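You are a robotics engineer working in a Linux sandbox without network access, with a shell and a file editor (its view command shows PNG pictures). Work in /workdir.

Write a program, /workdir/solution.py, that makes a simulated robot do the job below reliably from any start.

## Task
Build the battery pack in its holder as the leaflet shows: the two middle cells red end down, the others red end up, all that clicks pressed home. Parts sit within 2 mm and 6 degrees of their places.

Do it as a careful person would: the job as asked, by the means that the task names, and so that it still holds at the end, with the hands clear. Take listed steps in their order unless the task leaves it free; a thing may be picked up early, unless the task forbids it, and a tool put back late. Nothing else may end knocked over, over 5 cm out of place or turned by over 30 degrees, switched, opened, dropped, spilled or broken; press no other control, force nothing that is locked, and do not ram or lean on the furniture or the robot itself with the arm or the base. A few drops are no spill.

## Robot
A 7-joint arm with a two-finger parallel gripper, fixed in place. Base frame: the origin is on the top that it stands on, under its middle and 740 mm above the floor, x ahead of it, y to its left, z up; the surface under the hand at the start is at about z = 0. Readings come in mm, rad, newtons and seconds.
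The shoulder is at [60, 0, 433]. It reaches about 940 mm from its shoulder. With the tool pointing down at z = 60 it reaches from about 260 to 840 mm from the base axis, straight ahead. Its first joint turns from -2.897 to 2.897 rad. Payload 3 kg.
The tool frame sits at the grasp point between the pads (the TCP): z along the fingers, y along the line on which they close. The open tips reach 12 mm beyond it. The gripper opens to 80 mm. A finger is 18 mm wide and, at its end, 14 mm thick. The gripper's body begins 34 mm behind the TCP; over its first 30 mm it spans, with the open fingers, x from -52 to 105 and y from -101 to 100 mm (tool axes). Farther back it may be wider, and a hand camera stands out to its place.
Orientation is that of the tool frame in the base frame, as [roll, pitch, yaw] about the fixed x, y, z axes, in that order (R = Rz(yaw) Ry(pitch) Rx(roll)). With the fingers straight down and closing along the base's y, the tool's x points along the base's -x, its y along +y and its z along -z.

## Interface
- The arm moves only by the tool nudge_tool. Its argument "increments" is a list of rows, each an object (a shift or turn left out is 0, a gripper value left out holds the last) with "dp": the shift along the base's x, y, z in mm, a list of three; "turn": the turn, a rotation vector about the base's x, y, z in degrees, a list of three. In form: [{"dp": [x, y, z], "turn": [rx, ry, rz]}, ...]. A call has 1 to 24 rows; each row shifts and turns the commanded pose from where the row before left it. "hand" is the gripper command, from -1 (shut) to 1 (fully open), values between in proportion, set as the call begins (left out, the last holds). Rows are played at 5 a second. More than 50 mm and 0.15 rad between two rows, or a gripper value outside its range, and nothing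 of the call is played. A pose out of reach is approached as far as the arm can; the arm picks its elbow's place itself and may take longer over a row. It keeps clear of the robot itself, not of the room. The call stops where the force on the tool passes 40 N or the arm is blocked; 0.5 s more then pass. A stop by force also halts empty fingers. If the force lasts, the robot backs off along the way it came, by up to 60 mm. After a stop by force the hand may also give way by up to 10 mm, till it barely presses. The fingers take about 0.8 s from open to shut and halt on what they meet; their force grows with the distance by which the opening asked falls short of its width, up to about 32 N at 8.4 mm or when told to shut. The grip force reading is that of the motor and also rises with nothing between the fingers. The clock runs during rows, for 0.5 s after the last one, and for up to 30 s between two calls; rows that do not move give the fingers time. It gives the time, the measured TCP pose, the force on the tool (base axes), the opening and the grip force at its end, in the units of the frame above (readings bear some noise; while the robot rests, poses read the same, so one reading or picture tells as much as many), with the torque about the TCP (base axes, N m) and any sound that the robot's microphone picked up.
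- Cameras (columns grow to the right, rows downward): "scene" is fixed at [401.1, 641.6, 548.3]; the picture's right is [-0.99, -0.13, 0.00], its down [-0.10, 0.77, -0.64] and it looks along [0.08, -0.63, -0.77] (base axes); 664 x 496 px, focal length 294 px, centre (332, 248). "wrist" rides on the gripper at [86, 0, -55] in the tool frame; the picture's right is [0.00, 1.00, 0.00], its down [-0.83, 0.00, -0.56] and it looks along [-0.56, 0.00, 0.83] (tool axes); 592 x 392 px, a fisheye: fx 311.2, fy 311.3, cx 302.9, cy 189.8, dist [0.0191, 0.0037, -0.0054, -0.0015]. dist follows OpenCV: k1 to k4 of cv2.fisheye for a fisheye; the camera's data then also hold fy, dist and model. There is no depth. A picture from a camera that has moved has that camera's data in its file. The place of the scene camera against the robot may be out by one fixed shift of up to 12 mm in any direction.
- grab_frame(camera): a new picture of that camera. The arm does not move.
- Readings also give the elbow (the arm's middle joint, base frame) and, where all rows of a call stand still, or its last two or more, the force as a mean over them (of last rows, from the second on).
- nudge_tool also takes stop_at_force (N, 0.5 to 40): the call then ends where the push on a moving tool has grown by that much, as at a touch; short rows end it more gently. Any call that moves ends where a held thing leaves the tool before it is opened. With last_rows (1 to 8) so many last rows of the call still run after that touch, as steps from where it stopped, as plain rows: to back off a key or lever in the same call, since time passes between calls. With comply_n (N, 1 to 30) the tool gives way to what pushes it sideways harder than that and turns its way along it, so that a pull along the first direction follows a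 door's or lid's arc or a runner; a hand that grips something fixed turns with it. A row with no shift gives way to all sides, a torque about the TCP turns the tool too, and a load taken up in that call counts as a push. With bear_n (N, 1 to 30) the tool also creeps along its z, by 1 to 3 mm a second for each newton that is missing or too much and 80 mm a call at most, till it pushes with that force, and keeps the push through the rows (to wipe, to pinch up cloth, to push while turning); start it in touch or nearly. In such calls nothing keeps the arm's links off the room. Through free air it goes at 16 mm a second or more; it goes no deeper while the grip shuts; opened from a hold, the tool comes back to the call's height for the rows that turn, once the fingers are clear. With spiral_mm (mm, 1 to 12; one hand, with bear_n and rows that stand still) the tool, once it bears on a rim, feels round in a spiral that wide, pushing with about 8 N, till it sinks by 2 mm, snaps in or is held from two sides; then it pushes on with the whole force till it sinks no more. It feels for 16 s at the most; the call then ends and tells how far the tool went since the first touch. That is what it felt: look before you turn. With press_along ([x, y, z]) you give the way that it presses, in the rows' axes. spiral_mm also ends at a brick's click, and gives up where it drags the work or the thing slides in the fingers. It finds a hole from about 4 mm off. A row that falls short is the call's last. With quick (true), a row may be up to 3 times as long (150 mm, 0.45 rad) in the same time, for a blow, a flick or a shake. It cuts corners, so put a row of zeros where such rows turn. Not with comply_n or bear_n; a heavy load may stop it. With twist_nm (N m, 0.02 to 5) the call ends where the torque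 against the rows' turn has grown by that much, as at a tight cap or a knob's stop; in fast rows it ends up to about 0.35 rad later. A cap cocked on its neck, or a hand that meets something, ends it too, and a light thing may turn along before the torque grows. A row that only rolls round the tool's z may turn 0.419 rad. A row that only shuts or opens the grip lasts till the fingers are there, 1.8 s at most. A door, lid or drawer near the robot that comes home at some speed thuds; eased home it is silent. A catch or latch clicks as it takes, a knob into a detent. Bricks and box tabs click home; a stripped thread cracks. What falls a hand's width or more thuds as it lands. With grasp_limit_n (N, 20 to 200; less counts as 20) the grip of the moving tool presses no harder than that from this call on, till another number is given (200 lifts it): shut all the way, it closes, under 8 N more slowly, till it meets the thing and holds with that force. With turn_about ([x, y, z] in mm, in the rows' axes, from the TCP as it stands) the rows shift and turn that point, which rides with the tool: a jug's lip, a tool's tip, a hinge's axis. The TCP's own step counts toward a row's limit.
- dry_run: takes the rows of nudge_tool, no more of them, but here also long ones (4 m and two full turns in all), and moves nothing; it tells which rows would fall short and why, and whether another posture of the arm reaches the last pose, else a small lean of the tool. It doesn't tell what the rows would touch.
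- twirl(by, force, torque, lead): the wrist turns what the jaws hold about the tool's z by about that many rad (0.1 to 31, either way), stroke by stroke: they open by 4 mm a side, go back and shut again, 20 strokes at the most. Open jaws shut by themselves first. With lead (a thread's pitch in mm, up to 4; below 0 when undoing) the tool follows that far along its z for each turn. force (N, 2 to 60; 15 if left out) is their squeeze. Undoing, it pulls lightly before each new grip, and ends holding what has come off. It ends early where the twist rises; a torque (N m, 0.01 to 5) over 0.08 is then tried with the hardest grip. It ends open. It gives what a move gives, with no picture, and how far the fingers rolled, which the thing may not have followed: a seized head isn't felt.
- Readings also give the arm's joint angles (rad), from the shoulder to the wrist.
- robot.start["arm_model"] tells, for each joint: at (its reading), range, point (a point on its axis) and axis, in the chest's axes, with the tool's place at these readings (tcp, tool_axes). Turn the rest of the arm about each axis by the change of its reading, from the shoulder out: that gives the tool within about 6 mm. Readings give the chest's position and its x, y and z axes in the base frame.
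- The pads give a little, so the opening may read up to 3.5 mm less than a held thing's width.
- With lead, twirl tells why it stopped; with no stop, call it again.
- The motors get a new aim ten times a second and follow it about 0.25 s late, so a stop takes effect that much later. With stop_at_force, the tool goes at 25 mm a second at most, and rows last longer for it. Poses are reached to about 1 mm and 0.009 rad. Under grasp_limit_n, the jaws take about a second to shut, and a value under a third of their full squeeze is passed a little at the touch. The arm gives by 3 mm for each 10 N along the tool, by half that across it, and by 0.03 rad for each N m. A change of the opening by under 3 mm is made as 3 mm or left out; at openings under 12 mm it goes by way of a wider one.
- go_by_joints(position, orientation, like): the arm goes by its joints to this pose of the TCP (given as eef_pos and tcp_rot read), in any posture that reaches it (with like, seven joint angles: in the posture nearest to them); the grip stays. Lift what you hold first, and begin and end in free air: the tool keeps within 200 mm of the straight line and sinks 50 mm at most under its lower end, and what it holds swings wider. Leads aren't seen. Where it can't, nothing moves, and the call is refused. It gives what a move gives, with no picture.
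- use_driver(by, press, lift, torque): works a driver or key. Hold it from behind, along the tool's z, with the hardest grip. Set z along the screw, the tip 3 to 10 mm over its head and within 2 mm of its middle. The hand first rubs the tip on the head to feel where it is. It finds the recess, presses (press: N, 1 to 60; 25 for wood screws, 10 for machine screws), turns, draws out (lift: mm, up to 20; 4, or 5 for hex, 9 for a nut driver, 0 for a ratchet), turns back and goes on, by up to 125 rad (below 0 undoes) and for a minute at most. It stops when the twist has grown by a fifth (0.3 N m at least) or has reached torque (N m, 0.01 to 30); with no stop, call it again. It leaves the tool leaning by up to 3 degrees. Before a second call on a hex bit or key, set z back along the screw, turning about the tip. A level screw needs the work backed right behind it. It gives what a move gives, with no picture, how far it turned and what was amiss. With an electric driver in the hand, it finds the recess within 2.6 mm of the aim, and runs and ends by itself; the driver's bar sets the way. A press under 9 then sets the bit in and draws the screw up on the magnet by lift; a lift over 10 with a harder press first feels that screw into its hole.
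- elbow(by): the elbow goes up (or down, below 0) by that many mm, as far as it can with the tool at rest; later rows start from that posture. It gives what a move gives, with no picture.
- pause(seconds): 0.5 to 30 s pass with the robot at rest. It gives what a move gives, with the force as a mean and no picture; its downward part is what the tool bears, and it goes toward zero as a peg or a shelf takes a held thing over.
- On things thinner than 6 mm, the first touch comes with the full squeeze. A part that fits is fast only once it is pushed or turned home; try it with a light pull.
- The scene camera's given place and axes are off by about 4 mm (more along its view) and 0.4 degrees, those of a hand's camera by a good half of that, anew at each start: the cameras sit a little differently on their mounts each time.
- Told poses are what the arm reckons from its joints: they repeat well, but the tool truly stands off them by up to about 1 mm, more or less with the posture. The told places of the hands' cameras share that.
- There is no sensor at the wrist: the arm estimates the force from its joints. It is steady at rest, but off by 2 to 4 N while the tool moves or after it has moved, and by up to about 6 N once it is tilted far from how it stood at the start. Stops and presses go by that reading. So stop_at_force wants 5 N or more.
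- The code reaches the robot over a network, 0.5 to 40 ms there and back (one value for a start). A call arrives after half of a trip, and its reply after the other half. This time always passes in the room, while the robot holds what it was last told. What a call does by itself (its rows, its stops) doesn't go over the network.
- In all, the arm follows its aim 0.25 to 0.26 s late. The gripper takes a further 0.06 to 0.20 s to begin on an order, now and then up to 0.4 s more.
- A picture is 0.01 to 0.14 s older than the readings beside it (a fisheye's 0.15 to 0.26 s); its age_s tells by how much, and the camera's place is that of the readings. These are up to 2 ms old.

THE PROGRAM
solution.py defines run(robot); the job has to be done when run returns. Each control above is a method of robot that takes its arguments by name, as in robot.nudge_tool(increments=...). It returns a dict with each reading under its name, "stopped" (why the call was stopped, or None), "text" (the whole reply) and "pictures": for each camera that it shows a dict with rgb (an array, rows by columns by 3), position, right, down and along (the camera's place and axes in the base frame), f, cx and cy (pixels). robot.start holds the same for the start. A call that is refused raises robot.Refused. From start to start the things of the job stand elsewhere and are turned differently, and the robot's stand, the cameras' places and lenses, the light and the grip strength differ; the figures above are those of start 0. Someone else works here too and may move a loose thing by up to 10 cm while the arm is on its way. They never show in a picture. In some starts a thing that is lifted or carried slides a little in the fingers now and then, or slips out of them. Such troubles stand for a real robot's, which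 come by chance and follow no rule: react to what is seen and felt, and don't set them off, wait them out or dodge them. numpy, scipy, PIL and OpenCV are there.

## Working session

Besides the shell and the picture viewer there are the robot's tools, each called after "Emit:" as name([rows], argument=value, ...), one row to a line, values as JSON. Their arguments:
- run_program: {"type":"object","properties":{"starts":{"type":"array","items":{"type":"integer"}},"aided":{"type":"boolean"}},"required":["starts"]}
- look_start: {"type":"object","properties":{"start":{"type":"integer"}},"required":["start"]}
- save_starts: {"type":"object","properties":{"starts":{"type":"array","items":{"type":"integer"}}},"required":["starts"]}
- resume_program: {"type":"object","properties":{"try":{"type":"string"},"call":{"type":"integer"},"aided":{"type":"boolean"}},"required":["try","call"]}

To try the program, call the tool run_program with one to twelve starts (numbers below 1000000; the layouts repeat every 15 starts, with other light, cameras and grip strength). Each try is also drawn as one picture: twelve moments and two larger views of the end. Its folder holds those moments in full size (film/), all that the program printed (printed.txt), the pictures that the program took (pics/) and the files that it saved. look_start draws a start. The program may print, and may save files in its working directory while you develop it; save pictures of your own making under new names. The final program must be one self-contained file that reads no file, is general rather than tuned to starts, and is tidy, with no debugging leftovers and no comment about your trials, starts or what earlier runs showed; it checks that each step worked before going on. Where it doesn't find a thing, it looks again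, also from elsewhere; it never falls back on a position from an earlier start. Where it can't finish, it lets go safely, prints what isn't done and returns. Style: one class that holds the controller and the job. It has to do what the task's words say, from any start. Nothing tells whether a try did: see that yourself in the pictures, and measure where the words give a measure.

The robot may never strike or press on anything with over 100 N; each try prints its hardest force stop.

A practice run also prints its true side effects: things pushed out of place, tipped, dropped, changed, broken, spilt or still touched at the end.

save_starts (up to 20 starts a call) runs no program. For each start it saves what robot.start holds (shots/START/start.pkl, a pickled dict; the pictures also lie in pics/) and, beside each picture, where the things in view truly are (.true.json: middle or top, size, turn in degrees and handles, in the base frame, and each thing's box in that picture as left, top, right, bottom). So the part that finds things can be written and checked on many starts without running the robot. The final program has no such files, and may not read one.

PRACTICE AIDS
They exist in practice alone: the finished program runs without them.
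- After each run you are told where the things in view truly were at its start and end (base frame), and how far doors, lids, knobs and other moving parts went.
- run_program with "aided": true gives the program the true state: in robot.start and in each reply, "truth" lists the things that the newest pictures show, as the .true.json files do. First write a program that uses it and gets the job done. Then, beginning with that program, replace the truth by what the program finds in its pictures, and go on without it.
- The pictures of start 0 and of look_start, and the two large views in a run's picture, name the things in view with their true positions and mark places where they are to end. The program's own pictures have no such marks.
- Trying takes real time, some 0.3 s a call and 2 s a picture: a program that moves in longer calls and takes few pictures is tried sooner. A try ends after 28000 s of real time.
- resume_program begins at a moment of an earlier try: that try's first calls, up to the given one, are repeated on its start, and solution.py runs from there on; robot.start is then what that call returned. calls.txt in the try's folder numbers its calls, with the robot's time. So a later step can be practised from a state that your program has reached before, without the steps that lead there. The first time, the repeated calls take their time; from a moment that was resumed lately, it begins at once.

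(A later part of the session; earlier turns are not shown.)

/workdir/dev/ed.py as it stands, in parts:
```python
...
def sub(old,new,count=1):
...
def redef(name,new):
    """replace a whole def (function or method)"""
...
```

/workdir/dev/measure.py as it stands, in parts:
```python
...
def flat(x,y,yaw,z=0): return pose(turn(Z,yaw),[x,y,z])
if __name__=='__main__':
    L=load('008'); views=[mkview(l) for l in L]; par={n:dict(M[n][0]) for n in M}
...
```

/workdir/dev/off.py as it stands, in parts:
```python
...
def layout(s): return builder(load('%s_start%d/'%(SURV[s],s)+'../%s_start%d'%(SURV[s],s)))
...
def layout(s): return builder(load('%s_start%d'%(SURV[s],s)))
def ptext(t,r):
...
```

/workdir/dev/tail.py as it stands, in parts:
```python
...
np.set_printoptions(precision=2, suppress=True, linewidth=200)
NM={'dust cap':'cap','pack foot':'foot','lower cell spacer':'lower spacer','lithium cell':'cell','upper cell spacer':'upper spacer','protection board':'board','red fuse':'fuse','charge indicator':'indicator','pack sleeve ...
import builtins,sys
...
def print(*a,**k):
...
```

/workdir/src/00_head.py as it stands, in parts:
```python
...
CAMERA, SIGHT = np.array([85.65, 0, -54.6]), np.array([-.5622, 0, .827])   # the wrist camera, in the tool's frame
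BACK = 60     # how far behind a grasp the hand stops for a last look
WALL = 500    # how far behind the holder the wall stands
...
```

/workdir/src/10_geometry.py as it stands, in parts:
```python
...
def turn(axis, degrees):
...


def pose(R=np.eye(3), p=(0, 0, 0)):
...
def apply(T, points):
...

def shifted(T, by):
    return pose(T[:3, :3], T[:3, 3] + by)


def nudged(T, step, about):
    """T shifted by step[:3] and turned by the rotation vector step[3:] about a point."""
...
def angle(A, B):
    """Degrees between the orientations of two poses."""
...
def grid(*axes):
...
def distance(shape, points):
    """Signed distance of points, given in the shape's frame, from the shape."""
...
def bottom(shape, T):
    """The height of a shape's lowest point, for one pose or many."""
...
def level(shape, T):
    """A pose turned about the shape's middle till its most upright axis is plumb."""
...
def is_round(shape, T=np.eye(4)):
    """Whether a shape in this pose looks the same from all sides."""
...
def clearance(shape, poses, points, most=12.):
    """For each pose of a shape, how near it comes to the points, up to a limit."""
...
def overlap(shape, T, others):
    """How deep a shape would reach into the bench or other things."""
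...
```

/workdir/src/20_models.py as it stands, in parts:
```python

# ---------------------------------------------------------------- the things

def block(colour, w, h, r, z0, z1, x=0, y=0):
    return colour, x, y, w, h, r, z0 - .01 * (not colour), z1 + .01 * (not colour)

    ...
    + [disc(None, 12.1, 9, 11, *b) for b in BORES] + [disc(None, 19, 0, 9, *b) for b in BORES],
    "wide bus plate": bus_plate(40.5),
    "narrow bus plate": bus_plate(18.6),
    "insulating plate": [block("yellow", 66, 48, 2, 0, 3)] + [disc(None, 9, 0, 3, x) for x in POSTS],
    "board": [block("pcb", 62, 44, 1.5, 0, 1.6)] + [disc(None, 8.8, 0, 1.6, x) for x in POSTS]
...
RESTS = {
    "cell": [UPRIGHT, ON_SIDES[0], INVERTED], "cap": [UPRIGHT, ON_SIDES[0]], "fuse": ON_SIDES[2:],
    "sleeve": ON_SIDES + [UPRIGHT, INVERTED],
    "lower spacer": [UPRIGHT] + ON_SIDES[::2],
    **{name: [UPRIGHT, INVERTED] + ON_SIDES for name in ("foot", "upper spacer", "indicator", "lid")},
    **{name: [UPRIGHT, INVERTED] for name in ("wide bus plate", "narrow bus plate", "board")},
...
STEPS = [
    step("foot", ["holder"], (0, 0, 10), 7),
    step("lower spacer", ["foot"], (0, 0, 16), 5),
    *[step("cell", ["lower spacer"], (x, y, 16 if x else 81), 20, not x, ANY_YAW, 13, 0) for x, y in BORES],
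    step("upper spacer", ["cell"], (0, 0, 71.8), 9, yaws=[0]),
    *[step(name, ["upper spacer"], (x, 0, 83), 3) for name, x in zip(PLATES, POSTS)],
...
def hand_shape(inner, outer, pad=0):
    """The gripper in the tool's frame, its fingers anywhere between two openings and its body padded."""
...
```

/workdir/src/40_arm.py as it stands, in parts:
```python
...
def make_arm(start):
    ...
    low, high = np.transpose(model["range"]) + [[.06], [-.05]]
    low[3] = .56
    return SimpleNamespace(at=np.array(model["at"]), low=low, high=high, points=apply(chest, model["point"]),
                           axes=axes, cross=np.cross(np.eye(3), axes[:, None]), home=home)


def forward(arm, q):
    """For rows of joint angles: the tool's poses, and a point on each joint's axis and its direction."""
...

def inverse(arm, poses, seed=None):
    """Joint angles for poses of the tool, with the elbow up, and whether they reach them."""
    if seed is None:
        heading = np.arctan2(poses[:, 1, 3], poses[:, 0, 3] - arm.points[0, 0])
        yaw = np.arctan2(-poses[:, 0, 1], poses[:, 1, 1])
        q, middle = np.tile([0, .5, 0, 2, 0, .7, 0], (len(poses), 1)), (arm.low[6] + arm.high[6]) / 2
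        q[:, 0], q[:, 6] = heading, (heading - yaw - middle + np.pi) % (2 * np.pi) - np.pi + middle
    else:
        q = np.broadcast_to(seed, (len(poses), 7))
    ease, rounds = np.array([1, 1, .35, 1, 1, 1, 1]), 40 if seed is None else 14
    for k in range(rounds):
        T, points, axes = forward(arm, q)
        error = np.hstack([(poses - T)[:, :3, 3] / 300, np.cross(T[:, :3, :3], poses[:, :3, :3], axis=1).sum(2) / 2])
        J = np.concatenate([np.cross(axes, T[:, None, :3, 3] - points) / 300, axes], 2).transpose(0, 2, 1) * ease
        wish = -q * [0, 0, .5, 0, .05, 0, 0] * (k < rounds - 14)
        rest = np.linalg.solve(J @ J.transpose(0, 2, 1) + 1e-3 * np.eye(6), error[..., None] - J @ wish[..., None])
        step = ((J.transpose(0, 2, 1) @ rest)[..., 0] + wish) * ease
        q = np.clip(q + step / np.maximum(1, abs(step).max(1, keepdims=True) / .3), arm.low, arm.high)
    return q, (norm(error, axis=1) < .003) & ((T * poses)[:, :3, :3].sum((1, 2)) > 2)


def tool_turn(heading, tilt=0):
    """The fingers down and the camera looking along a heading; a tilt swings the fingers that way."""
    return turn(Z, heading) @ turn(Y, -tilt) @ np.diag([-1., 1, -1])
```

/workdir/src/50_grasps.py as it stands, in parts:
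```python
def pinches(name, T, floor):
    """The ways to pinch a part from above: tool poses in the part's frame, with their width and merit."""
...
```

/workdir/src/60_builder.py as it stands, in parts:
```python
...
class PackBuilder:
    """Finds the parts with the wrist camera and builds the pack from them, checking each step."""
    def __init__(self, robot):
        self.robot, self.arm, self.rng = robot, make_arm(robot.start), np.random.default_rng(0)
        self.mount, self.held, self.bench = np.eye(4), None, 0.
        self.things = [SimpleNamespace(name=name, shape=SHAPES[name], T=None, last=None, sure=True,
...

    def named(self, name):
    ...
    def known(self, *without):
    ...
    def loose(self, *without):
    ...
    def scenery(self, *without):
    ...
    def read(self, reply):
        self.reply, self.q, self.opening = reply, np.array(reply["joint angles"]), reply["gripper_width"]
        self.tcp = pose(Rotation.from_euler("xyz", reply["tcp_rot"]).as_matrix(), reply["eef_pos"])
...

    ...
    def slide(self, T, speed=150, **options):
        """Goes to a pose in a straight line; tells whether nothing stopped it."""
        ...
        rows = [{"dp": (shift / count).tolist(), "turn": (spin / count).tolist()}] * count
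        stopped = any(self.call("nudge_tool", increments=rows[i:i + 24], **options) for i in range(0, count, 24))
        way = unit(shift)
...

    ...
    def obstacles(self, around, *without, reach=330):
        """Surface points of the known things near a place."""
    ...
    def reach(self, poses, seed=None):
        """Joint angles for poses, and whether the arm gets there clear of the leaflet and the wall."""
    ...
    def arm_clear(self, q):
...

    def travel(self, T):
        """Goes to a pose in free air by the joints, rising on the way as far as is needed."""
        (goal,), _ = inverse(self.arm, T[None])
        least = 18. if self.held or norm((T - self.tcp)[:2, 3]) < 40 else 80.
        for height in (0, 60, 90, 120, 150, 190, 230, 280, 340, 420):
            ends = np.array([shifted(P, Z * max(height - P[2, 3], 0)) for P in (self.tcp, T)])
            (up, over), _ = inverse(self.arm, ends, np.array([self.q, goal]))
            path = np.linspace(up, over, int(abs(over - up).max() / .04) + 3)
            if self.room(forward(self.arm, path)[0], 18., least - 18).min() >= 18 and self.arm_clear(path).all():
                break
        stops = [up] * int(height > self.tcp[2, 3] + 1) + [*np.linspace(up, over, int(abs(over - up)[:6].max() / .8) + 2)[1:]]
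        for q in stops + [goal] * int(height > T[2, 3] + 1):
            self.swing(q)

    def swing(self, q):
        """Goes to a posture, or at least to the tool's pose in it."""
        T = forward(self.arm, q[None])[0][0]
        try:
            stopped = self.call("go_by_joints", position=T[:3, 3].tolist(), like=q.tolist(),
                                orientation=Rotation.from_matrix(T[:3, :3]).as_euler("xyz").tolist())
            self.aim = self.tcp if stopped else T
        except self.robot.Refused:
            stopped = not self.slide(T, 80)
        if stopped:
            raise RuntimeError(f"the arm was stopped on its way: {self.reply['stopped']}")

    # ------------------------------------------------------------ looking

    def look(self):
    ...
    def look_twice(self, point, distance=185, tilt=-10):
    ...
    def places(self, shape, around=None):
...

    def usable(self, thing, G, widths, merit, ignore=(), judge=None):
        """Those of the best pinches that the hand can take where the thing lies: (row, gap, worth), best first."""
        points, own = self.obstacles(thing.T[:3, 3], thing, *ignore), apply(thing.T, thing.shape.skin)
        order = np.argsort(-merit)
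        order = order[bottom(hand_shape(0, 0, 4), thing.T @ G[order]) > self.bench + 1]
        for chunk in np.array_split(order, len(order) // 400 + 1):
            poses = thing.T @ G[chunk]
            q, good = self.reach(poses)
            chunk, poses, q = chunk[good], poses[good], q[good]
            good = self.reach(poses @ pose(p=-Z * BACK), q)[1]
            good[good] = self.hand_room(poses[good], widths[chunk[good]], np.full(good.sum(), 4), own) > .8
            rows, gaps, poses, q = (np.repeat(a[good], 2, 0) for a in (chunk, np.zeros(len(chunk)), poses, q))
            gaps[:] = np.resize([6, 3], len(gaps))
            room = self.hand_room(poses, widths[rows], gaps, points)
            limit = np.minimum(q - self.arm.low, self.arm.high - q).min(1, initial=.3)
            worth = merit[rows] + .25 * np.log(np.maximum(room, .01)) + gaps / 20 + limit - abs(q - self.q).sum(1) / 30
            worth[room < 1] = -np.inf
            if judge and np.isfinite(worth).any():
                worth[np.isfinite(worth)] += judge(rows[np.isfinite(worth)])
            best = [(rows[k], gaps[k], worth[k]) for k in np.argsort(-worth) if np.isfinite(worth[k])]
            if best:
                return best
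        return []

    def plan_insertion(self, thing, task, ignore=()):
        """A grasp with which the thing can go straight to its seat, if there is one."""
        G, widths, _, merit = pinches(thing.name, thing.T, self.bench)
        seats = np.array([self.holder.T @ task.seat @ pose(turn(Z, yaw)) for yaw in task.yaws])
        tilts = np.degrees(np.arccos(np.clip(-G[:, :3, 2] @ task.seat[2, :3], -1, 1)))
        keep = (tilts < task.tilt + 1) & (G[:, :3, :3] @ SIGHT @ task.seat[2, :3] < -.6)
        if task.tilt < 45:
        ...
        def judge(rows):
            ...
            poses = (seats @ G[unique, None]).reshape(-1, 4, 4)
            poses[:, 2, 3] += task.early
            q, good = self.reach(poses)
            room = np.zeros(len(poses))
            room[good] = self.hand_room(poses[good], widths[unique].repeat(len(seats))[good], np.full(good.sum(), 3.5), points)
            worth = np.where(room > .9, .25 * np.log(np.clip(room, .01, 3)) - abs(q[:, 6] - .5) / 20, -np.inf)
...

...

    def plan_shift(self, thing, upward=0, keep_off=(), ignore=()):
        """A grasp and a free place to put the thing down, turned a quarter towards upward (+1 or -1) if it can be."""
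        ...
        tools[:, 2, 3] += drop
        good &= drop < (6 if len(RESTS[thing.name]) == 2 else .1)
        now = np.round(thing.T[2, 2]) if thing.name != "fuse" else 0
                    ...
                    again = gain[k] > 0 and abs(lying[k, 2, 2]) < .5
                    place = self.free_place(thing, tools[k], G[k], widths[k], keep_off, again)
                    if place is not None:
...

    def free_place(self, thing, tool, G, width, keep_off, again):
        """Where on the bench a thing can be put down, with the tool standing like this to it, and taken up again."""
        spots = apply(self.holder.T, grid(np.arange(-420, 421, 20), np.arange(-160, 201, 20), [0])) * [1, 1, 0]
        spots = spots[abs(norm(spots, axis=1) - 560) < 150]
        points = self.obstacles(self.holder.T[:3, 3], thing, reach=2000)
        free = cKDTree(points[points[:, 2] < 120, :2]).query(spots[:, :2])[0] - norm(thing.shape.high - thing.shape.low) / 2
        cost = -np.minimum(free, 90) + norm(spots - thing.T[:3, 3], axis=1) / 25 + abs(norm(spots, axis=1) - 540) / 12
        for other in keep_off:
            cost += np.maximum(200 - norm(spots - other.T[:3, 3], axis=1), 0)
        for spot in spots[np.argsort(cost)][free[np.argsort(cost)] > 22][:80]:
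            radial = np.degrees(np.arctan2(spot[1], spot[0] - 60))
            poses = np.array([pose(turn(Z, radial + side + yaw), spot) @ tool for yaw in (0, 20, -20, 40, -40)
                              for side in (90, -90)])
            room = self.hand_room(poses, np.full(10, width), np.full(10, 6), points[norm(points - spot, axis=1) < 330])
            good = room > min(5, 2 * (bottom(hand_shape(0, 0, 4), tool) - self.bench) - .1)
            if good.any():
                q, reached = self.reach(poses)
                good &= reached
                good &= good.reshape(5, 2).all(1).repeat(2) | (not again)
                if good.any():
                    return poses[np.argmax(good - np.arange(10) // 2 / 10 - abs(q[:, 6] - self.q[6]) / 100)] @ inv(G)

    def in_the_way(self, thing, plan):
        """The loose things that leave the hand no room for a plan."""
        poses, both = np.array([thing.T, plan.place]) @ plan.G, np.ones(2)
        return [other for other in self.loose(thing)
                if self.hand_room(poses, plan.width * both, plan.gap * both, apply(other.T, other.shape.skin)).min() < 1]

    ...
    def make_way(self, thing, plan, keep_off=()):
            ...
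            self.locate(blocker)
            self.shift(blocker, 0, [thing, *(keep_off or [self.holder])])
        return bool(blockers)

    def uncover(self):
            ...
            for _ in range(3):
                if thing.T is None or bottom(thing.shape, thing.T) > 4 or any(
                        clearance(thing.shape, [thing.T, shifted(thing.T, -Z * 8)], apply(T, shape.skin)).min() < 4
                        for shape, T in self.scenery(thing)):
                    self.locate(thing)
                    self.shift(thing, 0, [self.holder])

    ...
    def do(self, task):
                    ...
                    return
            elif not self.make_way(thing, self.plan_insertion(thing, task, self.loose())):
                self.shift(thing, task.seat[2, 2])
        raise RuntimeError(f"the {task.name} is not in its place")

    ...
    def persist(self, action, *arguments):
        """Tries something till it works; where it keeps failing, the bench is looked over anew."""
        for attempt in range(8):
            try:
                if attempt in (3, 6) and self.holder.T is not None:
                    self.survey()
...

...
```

View /workdir/runs/020_start5/film.png

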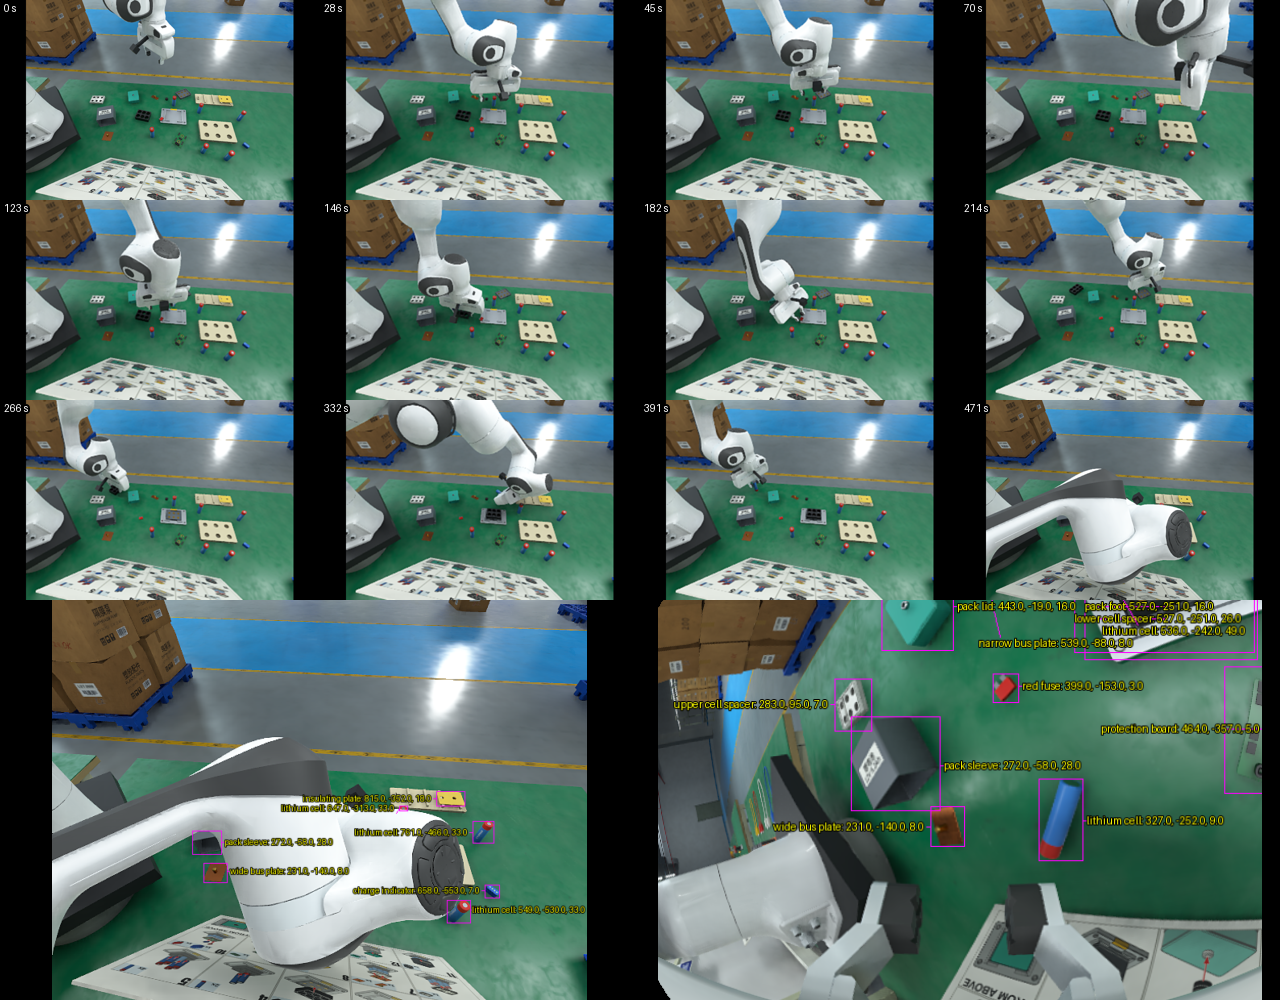

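```bash
cd /workdir; cat > /tmp/e.py <<'E'
exec(open('/workdir/dev/ed.py').read())
redef('travel','''
    def travel(self, T):
        """Goes to a pose in free air by the joints, rising on the way as far as is needed."""
        (goal,), _ = inverse(self.arm, T[None])
        least = 18. if self.held or norm((T - self.tcp)[:2, 3]) < 40 else 80.
        for height in (0, 60, 90, 120, 150, 190, 230, 280, 340, 420):
            ends = np.array([shifted(P, Z * max(height - P[2, 3], 0)) for P in (self.tcp, T)])
            (up, over), _ = inverse(self.arm, ends, np.array([self.q, goal]))
            path = np.linspace(up, over, int(abs(over - up).max() / .04) + 3)
            if self.room(forward(self.arm, path)[0], 18., least - 18).min() >= 18 and self.arm_clear(path).all():
                legs = int((abs(over - up) / ([.8] * 6 + [2.4])).max()) + 1
                stops = ([up] * int(height > self.tcp[2, 3] + 1) + [*np.linspace(up, over, legs + 1)[1:]]
                         + [goal] * int(height > T[2, 3] + 1))
                if all(self.swing(q) for q in stops):
                    return
        raise RuntimeError("no free way was found for the arm")
''')
redef('swing','''
    def swing(self, q):
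        """Goes to a posture; tells whether the robot agreed to."""
        T = forward(self.arm, q[None])[0][0]
        try:
            stopped = self.call("go_by_joints", position=T[:3, 3].tolist(), like=q.tolist(),
                                orientation=Rotation.from_matrix(T[:3, :3]).as_euler("xyz").tolist())
        except self.robot.Refused:
            return angle(T, self.aim) < 20 and self.slide(T, 25, stop_at_force=10)
        self.aim = self.tcp if stopped else T
        if stopped:
            raise RuntimeError(f"the arm was stopped on its way: {stopped}")
        return True
''')
sub('good &= drop < (6 if len(RESTS[thing.name]) == 2 else .1)','good &= drop < (.1 if is_round(thing.shape) else 6)')
redef('free_place','''
    def free_place(self, thing, tool, G, width, keep_off, again):
        """Where on the bench a thing can be put down, with the tool standing like this to it, and taken up again."""
        spots = apply(self.holder.T, grid(np.arange(-400, 401, 16), np.arange(-160, 201, 16), [0])) * [1, 1, 0]
        spots = spots[abs(norm(spots, axis=1) - 550) < 190]
        points = self.obstacles(self.holder.T[:3, 3], thing, reach=2000)
        size = norm(apply(tool @ inv(G), thing.shape.skin)[:, :2], axis=1).max()
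        free = cKDTree(points[points[:, 2] < 120, :2]).query(spots[:, :2])[0] - size
        cost = -np.minimum(free, 80) + norm(spots - thing.T[:3, 3], axis=1) / 25 + abs(norm(spots, axis=1) - 540) / 12
        for other in keep_off:
            cost += np.maximum(170 - norm(spots - other.T[:3, 3], axis=1), 0)
        for spot in spots[np.argsort(cost)][free[np.argsort(cost)] > 12][:80]:
            radial = np.degrees(np.arctan2(spot[1], spot[0] - 60))
            poses = np.array([pose(turn(Z, radial + side + yaw), spot) @ tool for yaw in (0, 20, -20, 40, -40)
                              for side in (90, -90)])
            room = self.hand_room(poses, np.full(10, width), np.full(10, 6), points[norm(points - spot, axis=1) < 330])
            good = room > min(5, 2 * (bottom(hand_shape(0, 0, 4), tool) - self.bench) - .1)
            if good.any():
                q, reached = self.reach(poses)
                good &= reached
                good &= good.reshape(5, 2).all(1).repeat(2) | (not again)
                if good.any():
                    return poses[np.argmax(good - np.arange(10) // 2 / 10 - abs(q[:, 6] - self.q[6]) / 100)] @ inv(G)
''')
E
python /tmp/e.py
cat > dev/sim.py <<'E'
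"""sim.py N.. : planning-only run of the whole job; N<15 surveyed layouts, else random ones"""
exec(open('/workdir/dev/off.py').read())
class Sim(PackBuilder):
    log=[]; n=0
    def note(s,*a): pass
    def call(s,control,**k):
        s.n+=1; q=s.q; T=s.cmd; op=s.opening
        if control=='go_by_joints':
            path=np.linspace(q,k['like'],20); q=np.array(k['like']); T=forward(s.arm,q[None])[0][0]; P=forward(s.arm,path)[0]
            r=s.room(P,10.).min()
            if r<4 and s.held is None or not s.arm_clear(path).all(): s.log.append('TIGHT(%.0f,%d)'%(r,s.arm_clear(path).all()))
        elif control=='nudge_tool':
            for row in k['increments']:
                T=nudged(T,np.r_[row['dp'],np.radians(row.get('turn',[0,0,0]))],T[:3,3])
            (q,),ok=inverse(s.arm,T[None],q)
            if not ok[0]: s.log.append('SHORT%s'%T[:3,3].round())
            if 'hand' in k: op=max((k['hand']+1)*40,s.want); s.want=0
        s.cmd=T; s.read({'joint angles':q,'gripper_width':op,'tcp_rot':Rotation.from_matrix(T[:3,:3]).as_euler('xyz'),'eef_pos':T[:3,3],'stopped':None})
    def look(s): return SimpleNamespace(T=s.tcp@pose(np.c_[Y,np.cross(SIGHT,Y),SIGHT],CAMERA))
    def locate(s,t):
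        c=apply(t.T,t.shape.middle); s.views=s.look_twice(c) if LOOK else []
        if any(norm(v.T[:3,3]-c)>240 for v in s.views): s.log.append('FAR(%s)'%t.name)
    def inspect(s,t): pass
    def survey(s,*a): pass
    def check_hold(s,v): pass
    def line_up(s,task,seat): return seat@inv(s.held.in_hand)
    def sink(s,task,goal): s.slide(shifted(goal,Z*task.early)); return True
    def press(s,*a): PackBuilder.press(s,*a); return 0
    def grip(s,o,**k):
        if s.plan and o<s.plan.width-2.5: s.want=s.plan.width; s.plan=None
        PackBuilder.grip(s,o,**k)
    def pick(s,t,p):
        s.plan=p; PackBuilder.pick(s,t,p); s.lifts+=1
        if VERB: print('  pick',t.name,t.origin[:3,3].round(),ptext(SimpleNamespace(T=t.origin),p),'->',p.place[:3,3].round(),p.place[2,:3].round())
    def put_down(s,place):
        t=s.held; PackBuilder.put_down(s,place); t.T=shifted(place,-Z*bottom(t.shape,place)) if place is not t.origin else place; s.log.append(t.name.replace(' ','_')[:8])
    def persist(s,action,*a):
        try: return action(*a)
        except RuntimeError as e: s.log.append('!!'+str(e)); s.fail=True; s.failed=pickle.dumps(dict(things=[{k:v for k,v in vars(t).items() if k!='shape'} for t in s.things],mount=s.mount,bench=s.bench,held=[]))
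        s.held=None; s.slide(shifted(s.aim,Z*100))
        if a:
            t=s.choose(a[0]); t.T,t.loose=s.holder.T@a[0].seat,False
fit=lambda shape,T,*a,**k:T
quality=lambda *a:1; backdrop=lambda *a:None
LOOK='look' in sys.argv; VERB='v' in sys.argv
def scatter(b,rng):
    H=b.holder.T; placed=[t for t in b.things if t.name in('plinth','holder','leaflet','bin')]
    def put(t,R,z=0,on=None):
        for _ in range(3000):
            p=apply(H,[rng.uniform(-410,410),rng.uniform(-190,200),0])*[1,1,0] if on is None else on.T[:3,3]*[1,1,0]+rng.uniform(-1,1,3)*(on.shape.high-on.shape.low)*[.4,.4,0]
            Q=turn(Z,rng.uniform(0,360) if t.name not in('rack','tray') else rng.uniform(-25,25)+180*rng.integers(2))
            Q=(H[:3,:3]@Q if t.name in('rack','tray') else Q)@R; T=pose(Q,p-Q@t.shape.middle); T=shifted(T,-Z*bottom(t.shape,T)); pts=apply(T,t.shape.skin)
            if not 190<norm(p)<(900 if t.name not in('rack','tray') else 830) or (pts[:,0]<160).any() and (abs(pts[:,1]-42)<180).any(): continue
            if on is not None:
                for z in range(0,90):
                    if overlap(t.shape,shifted(T,Z*z),[(on.shape,on.T)])<.3: break
                T=shifted(T,Z*z); pts=pts+Z*z
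            if all(u is on or cKDTree(apply(u.T,u.shape.skin)[:,:2]).query(pts[:,:2])[0].min()>(14 if u.name!='plinth' else 2) and distance(u.shape,apply(inv(u.T),pts)).min()>1 for u in placed):
                t.T=T; placed.append(t); return
        raise SystemExit('no place '+t.name)
    rack,tray=b.named('rack')[0],b.named('tray')[0]; put(rack,np.eye(3)); put(tray,np.eye(3))
    b.named('insulating plate')[0].T=tray.T@pose(p=(-59.5,0,16)); holes=rng.permutation(6)
    for i,t in enumerate(b.named('cell')):
        if rng.random()<.25: t.T=rack.T@pose(p=((holes[i]%3-1)*48,26*(-1)**(holes[i]//3),4))
        else: put(t,np.eye(3))
    for name in ('sleeve','lid','foot','upper spacer','lower spacer','wide bus plate','narrow bus plate','indicator','cap','board','fuse'):
        on=None
        if name=='fuse' and rng.random()<.4: on=b.named(rng.choice(['holder','holder','foot','tray','rack']))[0]
        put(b.named(name)[0],RESTS[name][0],on=on)
def make(n):
    s=n if n<15 else [0,1,2,5,13,6][n%6]
    a=layout(s); b=Sim(a.robot); b.robot.Refused=KeyError; b.things,b.holder,b.leaflet,b.bench=a.things,a.holder,a.leaflet,a.bench
    b.read(a.reply); b.aim=b.cmd=b.tcp; b.log=[]; b.want=0; b.plan=None; b.lifts=0; b.fail=False
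    if n>=15: scatter(b,np.random.default_rng(n))
    for t in b.loose():
        f=level(t.shape,t.T)
        if angle(f,t.T)<3.5: t.T=shifted(f,Z*(b.bench-bottom(t.shape,f))) if bottom(t.shape,f)<3.2 else f
    for t in b.things:
        if t.T is None: t.T=shifted(b.named('fuse')[0].T@pose(p=b.named('fuse')[0].shape.middle),0*Z); t.T=pose(p=t.T[:3,3]*[1,1,0])
    return b
if __name__=='__main__' and sys.argv[0].endswith('sim.py'):
  for n in [int(a) for a in sys.argv[1:] if a.isdigit()]:
    if n==12: continue
    t0=time.time(); b=make(n); b.persist(b.uncover)
    for task in STEPS: b.persist(b.do,task)
    if b.fail: open('/tmp/fail%d.pkl'%n,'wb').write(b.failed)
    print(n,'lifts',b.lifts,'%.0fs'%(time.time()-t0),' '.join(b.log),flush=True)
E
cat > dev/par.sh <<'E'
#!/bin/bash
# par.sh script "args1" "args2"
export OMP_NUM_THREADS=1 OPENBLAS_NUM_THREADS=1
python $1 $2 > /tmp/o1 2>&1 & python $1 $3 > /tmp/o2 2>&1; wait; cat /tmp/o1 /tmp/o2 | cut -c1-${W:-330}
E
chmod +x dev/par.sh; dev/par.sh dev/sim.py "0 1 2 3 4 5 6" "7 8 9 10 11 13 14"
```

```text
0 lifts 25 58s board SHORT[385. 292.  22.] SHORT[385. 292.  15.] SHORT[385. 292.  15.] SHORT[365. 295.  50.] cell SHORT[365. 295.  50.] cell TIGHT(-6,1) SHORT[385. 292.  22.] SHORT[385. 292.  15.] SHORT[385. 292.  15.] SHORT[365. 295.  50.] cell SHORT[365. 295.  50.] cell cell insulati !!no way was found to take the fuse sleeve
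1 lifts 32 69s board cell cell cell cell cell cell cell cell upper_sp insulati fuse sleeve sleeve
2 lifts 27 56s lower_sp cell cell cell TIGHT(-2,1) cell cell upper_sp board SHORT[ 640. -105.  139.] SHORT[ 640. -105.  139.] TIGHT(-12,1) sleeve
3 lifts 35 54s fuse board TIGHT(3,1) cell cell cell cell cell insulati fuse fuse fuse fuse fuse fuse fuse fuse !!the fuse is not in its place sleeve sleeve
4 lifts 33 63s cell cell cell cell cell insulati fuse fuse fuse fuse fuse fuse fuse fuse !!the fuse is not in its place sleeve cap
5 lifts 16 64s !!no way was found to take the fuse cell cell SHORT[ 368. -270.   22.] SHORT[ 368. -270.   15.] SHORT[ 368. -270.   15.] SHORT[ 369. -250.   50.] cell SHORT[ 369. -250.   50.] !!no free way was found for the arm SHORT[ 369. -250.  150.] SHORT[ 369. -250.  150.] !!no free way was found for the arm !!no free way was
6 lifts 40 67s fuse board cell cell cell cell cell upper_sp insulati fuse fuse fuse fuse fuse fuse fuse fuse !!the fuse is not in its place !!no way was found to take the indicator sleeve sleeve sleeve sleeve sleeve sleeve sleeve sleeve !!the sleeve is not in its place
7 lifts 36 66s fuse board lower_sp cell cell SHORT[ 686. -140.   76.] SHORT[ 696. -151.   56.] SHORT[ 699. -153.   52.] SHORT[ 699. -153.   52.] SHORT[ 699. -153.   77.] cell cell cell upper_sp fuse fuse fuse fuse fuse fuse fuse fuse !!the fuse is not in its place sleeve sleeve
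8 lifts 35 61s board cell cell cell cell cell cell insulati fuse fuse fuse fuse fuse fuse fuse fuse !!the fuse is not in its place sleeve sleeve
9 lifts 25 63s !!no way was found to take the fuse cell cell cell cell wide_bus narrow_b !!no way was found to take the fuse sleeve sleeve
10 lifts 32 55s cell cell cell cell cell insulati fuse fuse fuse fuse fuse fuse fuse fuse !!the fuse is not in its place sleeve
11 lifts 23 45s foot SHORT[ 380. -257.   23.] SHORT[ 380. -257.   16.] SHORT[ 380. -257.   16.] SHORT[ 379. -237.   50.] cell SHORT[ 379. -237.   50.] !!no free way was found for the arm SHORT[ 379. -237.  150.] SHORT[ 379. -237.  150.] !!no free way was found for the arm !!no free way was found for the arm !!no free way was fou
13 lifts 32 69s fuse board foot cell cell cell cell cell cell cell cell insulati board sleeve
14 lifts 36 86s cell cell SHORT[655.  44.  71.] SHORT[668.  36.  51.] SHORT[671.  34.  47.] SHORT[671.  34.  47.] SHORT[671.  34.  72.] cell cell SHORT[339. 183.  55.] cell insulati fuse fuse fuse fuse fuse fuse fuse fuse !!the fuse is not in its place sleeve sleeve sleeve sleeve cap
```

```bash
cd /workdir; sed -i "s/s.log.append('SHORT%s'%T\[:3,3\].round())/s.log.append('SHORT%s%s'%(T[:3,3].round(),q.round(2) if VERB else ''))/" dev/sim.py; cat > /tmp/t3.py <<'E'
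import sys; sys.argv=['x','v']
exec(open('/workdir/dev/sim.py').read())
VERB=False
for n,upto in (0,4),(5,4),(7,5),(14,4):
    b=make(n); 
    old=b.log; VERB=True; import builtins; pr=builtins.print; builtins.print=lambda *a,**k:None
    b.persist(b.uncover)
    for task in STEPS[:upto]: b.persist(b.do,task)
    builtins.print=pr; print(n,[l for l in b.log if 'SHORT' in l][:2])
b=make(4)
for task in STEPS[:13]:
    t=b.choose(task); t.T,t.loose=b.holder.T@task.seat,False
t=b.named('fuse')[0]; task=STEPS[13]
G,w,_,m=pinches('fuse',t.T,0); tilts=np.degrees(np.arccos(np.clip(-G[:, :3, 2] @ task.seat[2, :3], -1, 1)))
keep=(tilts<62)&(G[:, :3, :3] @ SIGHT @ task.seat[2, :3] < -.6); G,w=G[keep],w[keep]
print(len(G),np.unique(tilts[keep].round()),np.unique(w))
P=t.T@G; lo=bottom(hand_shape(0,0,4),P); print('floor',np.sort(lo)[::-1][:8])
for g in G[lo>1]:
  print(g[:3,3],b.reach((t.T@g)[None]))
  for yaw in 0,180:
    S=b.holder.T@task.seat@pose(turn(Z,yaw))@g; print('   ',b.reach(S[None]),b.hand_room(S[None],np.array([19]),np.array([3.5]),b.obstacles(S[:3,3],t)))
E
python /tmp/t3.py
```

```text
0 ['SHORT[385. 292.  22.][ 0.38  0.76  0.34  2.32 -2.06  0.66  2.03]', 'SHORT[385. 292.  15.][ 0.16  0.85  0.53  2.33 -2.11  0.8   2.03]']
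5 ['SHORT[ 368. -270.   22.][-1.14  0.75  0.39  2.39 -2.12  0.71  2.03]', 'SHORT[ 368. -270.   15.][-1.4   0.88  0.6   2.41 -2.17  0.88  2.03]']
7 ['SHORT[ 686. -140.   76.][-0.46  0.86  0.24  1.84 -1.94  0.47  2.03]', 'SHORT[ 696. -151.   56.][-0.56  0.96  0.34  1.77 -1.98  0.52  2.03]']
14 ['SHORT[655.  44.  71.][-0.26  0.82  0.34  1.98 -2.05  0.56  2.03]', 'SHORT[668.  36.  51.][-0.44  0.95  0.52  1.93 -2.12  0.68  2.03]']
11 [38. 45. 52. 60.] [19.]
floor [  1.43   1.2    1.2   -7.57  -7.92  -7.92 -21.92 -22.63]
[14.39 -0.   13.58] (array([[ 0.97,  0.94, -0.39,  1.99, -0.93,  0.26,  2.03]]), array([False]))
    (array([[ 1.07,  1.03, -0.39,  2.42,  0.55, -0.52, -2.64]]), array([False])) [-0.21]
    (array([[0.25, 1.3 , 0.01, 0.89, 0.24, 1.97, 0.23]]), array([ True])) [1.63]
[14.16 -0.   13.45] (array([[ 0.97,  0.94, -0.39,  1.99, -0.93,  0.26,  2.03]]), array([False]))
    (array([[ 1.07,  1.03, -0.39,  2.42,  0.55, -0.52, -2.64]]), array([False])) [-0.21]
    (array([[0.25, 1.3 , 0.01, 0.89, 0.24, 1.97, 0.23]]), array([ True])) [1.44]
[14.16 -0.   16.91] (array([[ 0.98,  0.94, -0.39,  1.99, -0.92,  0.26,  2.03]]), array([False]))
    (array([[ 1.07,  1.02, -0.39,  2.43,  0.55, -0.52, -2.65]]), array([False])) [2.88]
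    (array([[0.25, 1.29, 0.01, 0.9 , 0.24, 1.97, 0.23]]), array([ True])) [2.88]
```

```bash
cd /workdir; cat > /tmp/e.py <<'E'
exec(open('/workdir/dev/ed.py').read())
redef('inverse','''
def inverse(arm, poses, seed=None):
    """Joint angles for poses of the tool, with the elbow up, and whether they reach them."""
    middle = (arm.low[6] + arm.high[6]) / 2
    if seed is None:
        q = np.tile([0, .5, 0, 2, 0, .7, 0], (len(poses), 1))
        q[:, 0] = np.arctan2(poses[:, 1, 3], poses[:, 0, 3] - arm.points[0, 0])
        q[:, 6] = q[:, 0] - np.arctan2(-poses[:, 0, 1], poses[:, 1, 1])
    else:
        q = np.broadcast_to(seed, (len(poses), 7))
    ease, endless, rounds = np.array([1, 1, .35, 1, 1, 1, 1]), np.array([0] * 6 + [99]), 40 if seed is None else 14
    for k in range(rounds):
        T, points, axes = forward(arm, q)
        error = np.hstack([(poses - T)[:, :3, 3] / 300, np.cross(T[:, :3, :3], poses[:, :3, :3], axis=1).sum(2) / 2])
        J = np.concatenate([np.cross(axes, T[:, None, :3, 3] - points) / 300, axes], 2).transpose(0, 2, 1) * ease
        wish = -q * [0, 0, .5, 0, .05, 0, 0] * (k < rounds - 14)
        rest = np.linalg.solve(J @ J.transpose(0, 2, 1) + 1e-3 * np.eye(6), error[..., None] - J @ wish[..., None])
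        step = ((J.transpose(0, 2, 1) @ rest)[..., 0] + wish) * ease
        q = np.clip(q + step / np.maximum(1, abs(step).max(1, keepdims=True) / .3), arm.low - endless, arm.high + endless)
    if seed is None:
        q[:, 6] = (q[:, 6] - middle + np.pi) % (2 * np.pi) - np.pi + middle
    reached = (norm(error, axis=1) < .003) & ((T * poses)[:, :3, :3].sum((1, 2)) > 2)
    spare = np.minimum(q - arm.low, arm.high - q).min(1)
    return np.clip(q, arm.low, arm.high), reached & (spare > (.04 if seed is None else -1e-6))
''')
sub("    low[3] = .56\n","    low[3] = .52\n")
redef('travel','''
    def travel(self, T):
        """Goes to a pose in free air by the joints, rising and keeping off the plinth as far as is needed."""
        (goal,), _ = inverse(self.arm, T[None])
        least = 18. if self.held or norm((T - self.tcp)[:2, 3]) < 40 else 80.
        tightest = min(self.room(np.array([self.tcp, T]), 6.).min() - 1.5, 3)
        for out, height in grid([0, 60], [0, 60, 90, 120, 150, 190, 230, 280, 340, 420]):
            ends = np.array([shifted(P, Z * max(height - P[2, 3], 0) + X * out * (P[0, 3] < 330)) for P in (self.tcp, T)])
            (up, over), _ = inverse(self.arm, ends, np.array([self.q, goal]))
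            path = np.linspace(up, over, int(abs(over - up).max() / .04) + 3)
            lifts = np.vstack([np.linspace(self.q, up, 8), np.linspace(over, goal, 8)])
            if (self.arm_clear(path, 0).all() and self.room(forward(self.arm, path)[0], 18., least - 18).min() >= 18
                    and self.room(forward(self.arm, lifts)[0], 6.).min() >= tightest):
                legs = int((abs(over - up) / ([.8] * 6 + [2.4])).max()) + 1
                stops = [up, *np.linspace(up, over, legs + 1)[1:], goal]
                if all(self.swing(q) for q, before in zip(stops, [self.q] + stops) if abs(q - before).max() > .004):
                    return
        raise RuntimeError("no free way was found for the arm")
''')
redef('arm_clear','''
    def arm_clear(self, q, margin=10):
        """Whether the arm keeps off the wall, the leaflet, the plinth and what stands on the bench."""
        if self.holder.T is None:
            return np.ones(len(q), bool)
        tool, joints, _ = forward(self.arm, q)
        elbow, wrist = joints[:, 3], joints[:, 5]
        balls = np.stack([elbow, (elbow + wrist) / 2, (elbow + 3 * wrist) / 4, wrist, joints[:, 6], tool[:, :3, 3]], 1)
        near = apply(inv(self.holder.T), balls)
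        good = (near[..., 1] < WALL - 100 - margin).all(1)
        good &= (near[:, :5, 2] > np.where(norm(near[:, :5, :2], axis=2) < 130, 190, 135) + margin).all(1)
        for thing in self.leaflet, self.named("plinth")[0]:
            if thing.T is not None:
                good &= (distance(thing.shape, apply(inv(thing.T), balls[:, 2:5])) > 70 + margin).all(1)
        return good
''')
redef('usable','''
    def usable(self, thing, G, widths, merit, ignore=(), judge=None):
        """Those of the best pinches that the hand can take where the thing lies: (row, gap, worth), best first."""
        points, own = self.obstacles(thing.T[:3, 3], thing, *ignore), apply(thing.T, thing.shape.skin)
        merit = merit + self.failures * .2 * np.sin(G[:, :3, :3].reshape(-1, 9) @ self.rng.normal(0, 2, 9))
        order = np.argsort(-merit)
        order = order[bottom(hand_shape(0, 0, 4), thing.T @ G[order]) > self.bench + 1]
        for chunk in np.array_split(order, len(order) // 400 + 1):
            poses = thing.T @ G[chunk]
            q, good = self.reach(poses)
            chunk, poses, q = chunk[good], poses[good], q[good]
            good = self.reach(poses @ pose(p=-Z * BACK))[1]
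            good[good] = self.hand_room(poses[good], widths[chunk[good]], np.full(good.sum(), 4), own) > .8
            rows, poses, q = (np.repeat(a[good], 2, 0) for a in (chunk, poses, q))
            gaps = np.resize([6., 2.5], len(rows))
            room = self.hand_room(poses, widths[rows], gaps, points)
            for back in BACK / 2, BACK:
                good = room > .7
                room[good] = np.minimum(room[good], self.hand_room(poses[good] @ pose(p=-Z * back), widths[rows[good]],
                                                                  gaps[good], points))
            limit = np.minimum(q - self.arm.low, self.arm.high - q).min(1, initial=.3)
            worth = merit[rows] + .25 * np.log(np.maximum(room, .01)) + gaps / 20 + limit - abs(q - self.q).sum(1) / 30
            worth[room <= .7] = -np.inf
            if judge and np.isfinite(worth).any():
                worth[np.isfinite(worth)] += judge(rows[np.isfinite(worth)])
            best = [(rows[k], gaps[k], worth[k]) for k in np.argsort(-worth) if np.isfinite(worth[k])]
            if best:
                return best
        return []
''')
redef('plan_shift','''
    def handlings(self, thing, upward, turning, ignore=()):
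        """Usable grasps, each with the way that the thing then lies when it is put down at the origin.

        They leave it lying as it does or, with turning, turn it a quarter towards upward (+1 or -1)."""
        G, widths, swings, merit = (np.repeat(a, 2, 0) for a in pinches(thing.name, thing.T, self.bench))
        tilts = -swings % 90 - np.resize([0, 90], len(G))
        tools = np.array([pose(tool_turn(0, tilt)) for tilt in np.arange(-90, 90, 7.5)])[np.int32(tilts / 7.5 + 12)]
        lying = tools @ inv(G)
        tools[:, :3, 3] = -(lying @ np.r_[thing.shape.middle, 1])[:, :3] * [1, 1, 0]
        tools[:, 2, 3] = self.bench - bottom(thing.shape, lying)
        stable = (abs(lying[:, 2, :3] @ np.array([R[2] for R in RESTS[thing.name]]).T) > .99).any(1)
        drop = np.maximum(self.bench + 1.1 - bottom(hand_shape(0, 0, 4), tools), 0)
        good = (stable | is_round(thing.shape)) & (abs(tilts) < 55) & (drop < (.1 if is_round(thing.shape) else 6))
        gain = np.round(lying[:, 2, 2] - np.round(thing.T[2, 2])) * upward * (thing.name != "fuse")
        rows = np.flatnonzero(good & (gain > 0 if turning else (gain == 0) & (lying[:, 2, :3] @ thing.T[2, :3] > .6)))
        merit, plans = merit - abs(tilts) / 150 - drop / 10, {}
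        for row, gap, _ in self.usable(thing, G[rows], widths[rows], merit[rows], ignore):
            k = rows[row]
            plans.setdefault((tilts[k], widths[k]), SimpleNamespace(
                G=G[k], width=widths[k], gap=gap, place=tools[k] @ inv(G[k]), drop=drop[k]))
        return list(plans.values())

    def plan_shift(self, thing, task=None, keep_off=(), ignore=()):
        """A grasp and a free place to put the thing down, if possible one from which it is nearer to its step."""
        upward, fallback, here = task.seat[2, 2] if task else 0, None, thing.T
        for turning in True, False:
            for plan in self.handlings(thing, upward, turning, ignore)[:6]:
                for place in self.free_places(thing, plan, keep_off):
                    found = SimpleNamespace(**{**vars(plan), "place": shifted(place, Z * plan.drop)})
                    fallback, thing.T = fallback or found, place
                    helps = not task or self.plan_insertion(thing, task) or self.handlings(thing, upward, True)
                    thing.T = here
                    if helps:
                        return found
        return fallback
''')
redef('free_place','''
    def free_places(self, thing, plan, keep_off):
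        """A few poses in which a plan can leave a thing on the bench, turned in different ways."""
        spots = apply(self.holder.T, grid(np.arange(-400, 401, 16), np.arange(-160, 201, 16), [0])) * [1, 1, 0]
        spots = spots[abs(norm(spots, axis=1) - 550) < 190]
        points = self.obstacles(self.holder.T[:3, 3], thing, reach=2000)
        size = norm(apply(plan.place, thing.shape.skin)[:, :2], axis=1).max()
        free = cKDTree(points[points[:, 2] < 120, :2]).query(spots[:, :2])[0] - size
        cost = -np.minimum(free, 80) + norm(spots - thing.T[:3, 3], axis=1) / 25 + abs(norm(spots, axis=1) - 540) / 12
        for other in keep_off:
            cost += np.maximum(170 - norm(spots - other.T[:3, 3], axis=1), 0)
        cost[free < 12], places = np.inf, []
        while len(places) < 8 and np.isfinite(cost.min()):
            spot = spots[cost.argmin()]
            cost[norm(spots - spot, axis=1) < 30] = np.inf
            yaws = np.degrees(np.arctan2(spot[1], spot[0] - 60)) + np.array([90, -90, 50, -50, 130, -130, 0, 180])
            poses = np.array([pose(turn(Z, yaw), spot) @ plan.place for yaw in yaws])
            tools, near, ones = poses @ plan.G, points[norm(points - spot, axis=1) < 330], np.ones(len(yaws))
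            q, good = self.reach(shifted_all(tools, Z * 30))
            for at in tools, tools @ pose(p=-Z * 40):
                good &= self.reach(at)[1] & (self.hand_room(shifted_all(at, Z * 9), plan.width * ones, 6 * ones, near + Z * 9) > 4)
            order = np.argsort(np.arange(len(yaws)) // 2 + abs(q[:, 6] - self.q[6]) / 10)
            places += list(poses[order][good[order]])
        return places[:8]
''')
sub('shifted_all(tools','shifted(tools'); sub('shifted_all(at','shifted(at')
redef('shifted','''
def shifted(T, by):
    """One pose or many, moved without turning."""
    return T + pose(p=by) - np.eye(4)
''')
redef('shift','''
    def shift(self, thing, task=None, keep_off=()):
        """Puts a thing down at a free place, or else moves one that is in its way."""
        plan = self.plan_shift(thing, task, keep_off)
        if plan:
            self.pick(thing, plan)
            self.put_down(plan.place)
        elif len(keep_off) > 2 or not self.make_way(thing, self.plan_shift(thing, None, keep_off, self.movable(thing)), keep_off):
            raise RuntimeError(f"no way was found to take the {thing.name}")

    def movable(self, thing):
        """The loose things that this one doesn't lie on."""
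        return [other for other in self.loose(thing) if not lies_on(thing, other)]
''')
sub('self.shift(blocker, 0, [','self.shift(blocker, None, [')
sub('self.shift(thing, 0, [self.holder])','self.shift(thing, None, [self.holder])')
sub('self.shift(thing, task.seat[2, 2])','self.shift(thing, task)')
sub('self.plan_insertion(thing, task, self.loose())','self.plan_insertion(thing, task, self.movable(thing))')
sub('return [other for other in self.loose(thing)\n','return [other for other in self.movable(thing)\n')
sub('''                if thing.T is None or bottom(thing.shape, thing.T) > 4 or any(
                        clearance(thing.shape, [thing.T, shifted(thing.T, -Z * 8)], apply(T, shape.skin)).min() < 4
                        for shape, T in self.scenery(thing)):
''','''                if thing.T is None or bottom(thing.shape, thing.T) > 4 or any(
                        lies_on(thing, other) for other in self.known(thing)):
''')
sub('''

# ---------------------------------------------------------------- the things
''','''

def lies_on(thing, other):
    """Whether a thing touches another or lies just over it."""
    return clearance(thing.shape, [thing.T, shifted(thing.T, -Z * 8)], apply(other.T, other.shape.skin)).min() < 3


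# ---------------------------------------------------------------- the things
''')
sub("self.mount, self.held, self.bench = np.eye(4), None, 0.","self.mount, self.held, self.bench, self.failures = np.eye(4), None, 0., 0")
sub('''        for attempt in range(8):
            try:
                if attempt in (3, 6)''','''        for self.failures in range(8):
            try:
                if self.failures in (3, 6)''')
sub('''            poses[:, 2, 3] += task.early
            q, good = self.reach(poses)
''','''            poses[:, 2, 3] += task.early
            q, good = self.reach(poses)
            good[good] = self.reach(shifted(poses[good], Z * (task.entry + 25)))[1]
''')
E
python /tmp/e.py; grep -n "class Sim" -A3 dev/sim.py >/dev/null; sed -i 's/not s.arm_clear(path).all()/not s.arm_clear(path,-10).all()/' dev/sim.py; dev/par.sh dev/sim.py "0 1 2 3 4 5 6" "7 8 9 10 11 13 14"
```

```text
Still running in the background as job /tmp/bash_jobs.1000/2e4a76c8f621 (pid 5325).
```

```bash
cd /workdir; cat /tmp/bash_jobs.1000/2e4a76c8f621/rc; cat /tmp/bash_jobs.1000/2e4a76c8f621/stderr; cat /tmp/o1 /tmp/o2 | cut -c1-330; pgrep -af sim.py
```

```text
0
0 lifts 29 956s !!no way was found to take the board !!no way was found to take the foot !!no way was found to take the lower spacer cell cell cell cell cell cell cell cell !!the cell is not in its place cell cell cell cell cell cell cell cell !!the cell is not in its place cell !!no way was found to take the upper spacer !!no w
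1 lifts 29 842s !!no way was found to take the board !!no way was found to take the foot !!no way was found to take the lower spacer SHORT[848. 200. 606.] SHORT[848. 200. 606.] cell cell cell cell cell cell cell cell !!the cell is not in its place cell cell cell cell cell cell cell cell !!the cell is not in its place cell cell !
2 lifts 29 699s !!no way was found to take the foot !!no way was found to take the lower spacer cell cell cell cell cell cell cell cell !!the cell is not in its place cell cell cell cell cell cell cell cell !!the cell is not in its place cell !!no way was found to take the upper spacer !!no way was found to take the wide bus pla
3 lifts 30 762s !!no way was found to take the fuse !!no way was found to take the foot !!no way was found to take the lower spacer cell cell cell cell cell cell cell cell !!the cell is not in its place cell cell cell cell cell cell cell cell !!the cell is not in its place cell cell !!no way was found to take the upper spacer !!
4 lifts 28 795s !!no way was found to take the foot !!no way was found to take the lower spacer cell cell cell cell cell cell cell cell !!the cell is not in its place cell cell cell cell cell cell cell cell !!the cell is not in its place !!no way was found to take the upper spacer !!no way was found to take the wide bus plate !!
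5 lifts 29 785s !!no way was found to take the fuse !!no way was found to take the foot !!no way was found to take the lower spacer cell cell cell cell cell cell cell cell !!the cell is not in its place cell cell cell cell cell cell cell cell !!the cell is not in its place cell !!no way was found to take the upper spacer !!no wa
6 lifts 31 809s !!no way was found to take the fuse !!no way was found to take the foot SHORT[849. 199. 507.] !!no way was found to take the lower spacer SHORT[849. 199. 607.] SHORT[849. 199. 607.] cell cell cell cell cell cell cell cell !!the cell is not in its place cell cell cell cell cell cell cell cell !!the cell is not in 
7 lifts 29 929s !!no way was found to take the fuse !!no way was found to take the foot !!no way was found to take the lower spacer cell cell cell cell cell cell cell cell !!the cell is not in its place cell cell cell cell cell cell cell cell !!the cell is not in its place cell !!no way was found to take the upper spacer !!no wa
8 lifts 31 862s !!no way was found to take the board !!no way was found to take the foot !!no way was found to take the lower spacer cell cell cell cell cell cell cell cell !!the cell is not in its place cell cell cell cell cell cell cell cell !!the cell is not in its place cell cell cell !!no way was found to take the upper spa
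9 lifts 29 668s !!no way was found to take the fuse !!no way was found to take the foot !!no way was found to take the lower spacer cell cell cell cell cell cell cell cell !!the cell is not in its place cell cell cell cell cell cell cell cell !!the cell is not in its place cell !!no way was found to take the upper spacer !!no wa
10 lifts 31 762s !!no way was found to take the foot !!no way was found to take the lower spacer cell cell cell cell cell cell cell cell !!the cell is not in its place cell cell cell cell cell cell cell cell !!the cell is not in its place cell cell cell !!no way was found to take the upper spacer !!no way was found to take the w
11 lifts 31 856s !!no way was found to take the foot !!no way was found to take the lower spacer cell cell cell cell cell cell cell cell !!the cell is not in its place cell cell cell cell cell cell cell cell !!the cell is not in its place cell cell cell !!no way was found to take the upper spacer !!no way was found to take the w
13 lifts 31 648s !!no way was found to take the fuse !!no way was found to take the foot !!no way was found to take the lower spacer cell cell cell cell cell cell cell cell !!the cell is not in its place cell cell cell cell cell cell cell cell !!the cell is not in its place cell cell cell !!no way was found to take the upper spa
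14 lifts 29 759s !!no way was found to take the foot !!no way was found to take the lower spacer cell cell cell cell cell cell cell cell !!the cell is not in its place cell cell cell cell cell cell cell cell !!the cell is not in its place cell !!no way was found to take the upper spacer !!no way was found to take the wide bus pl
```

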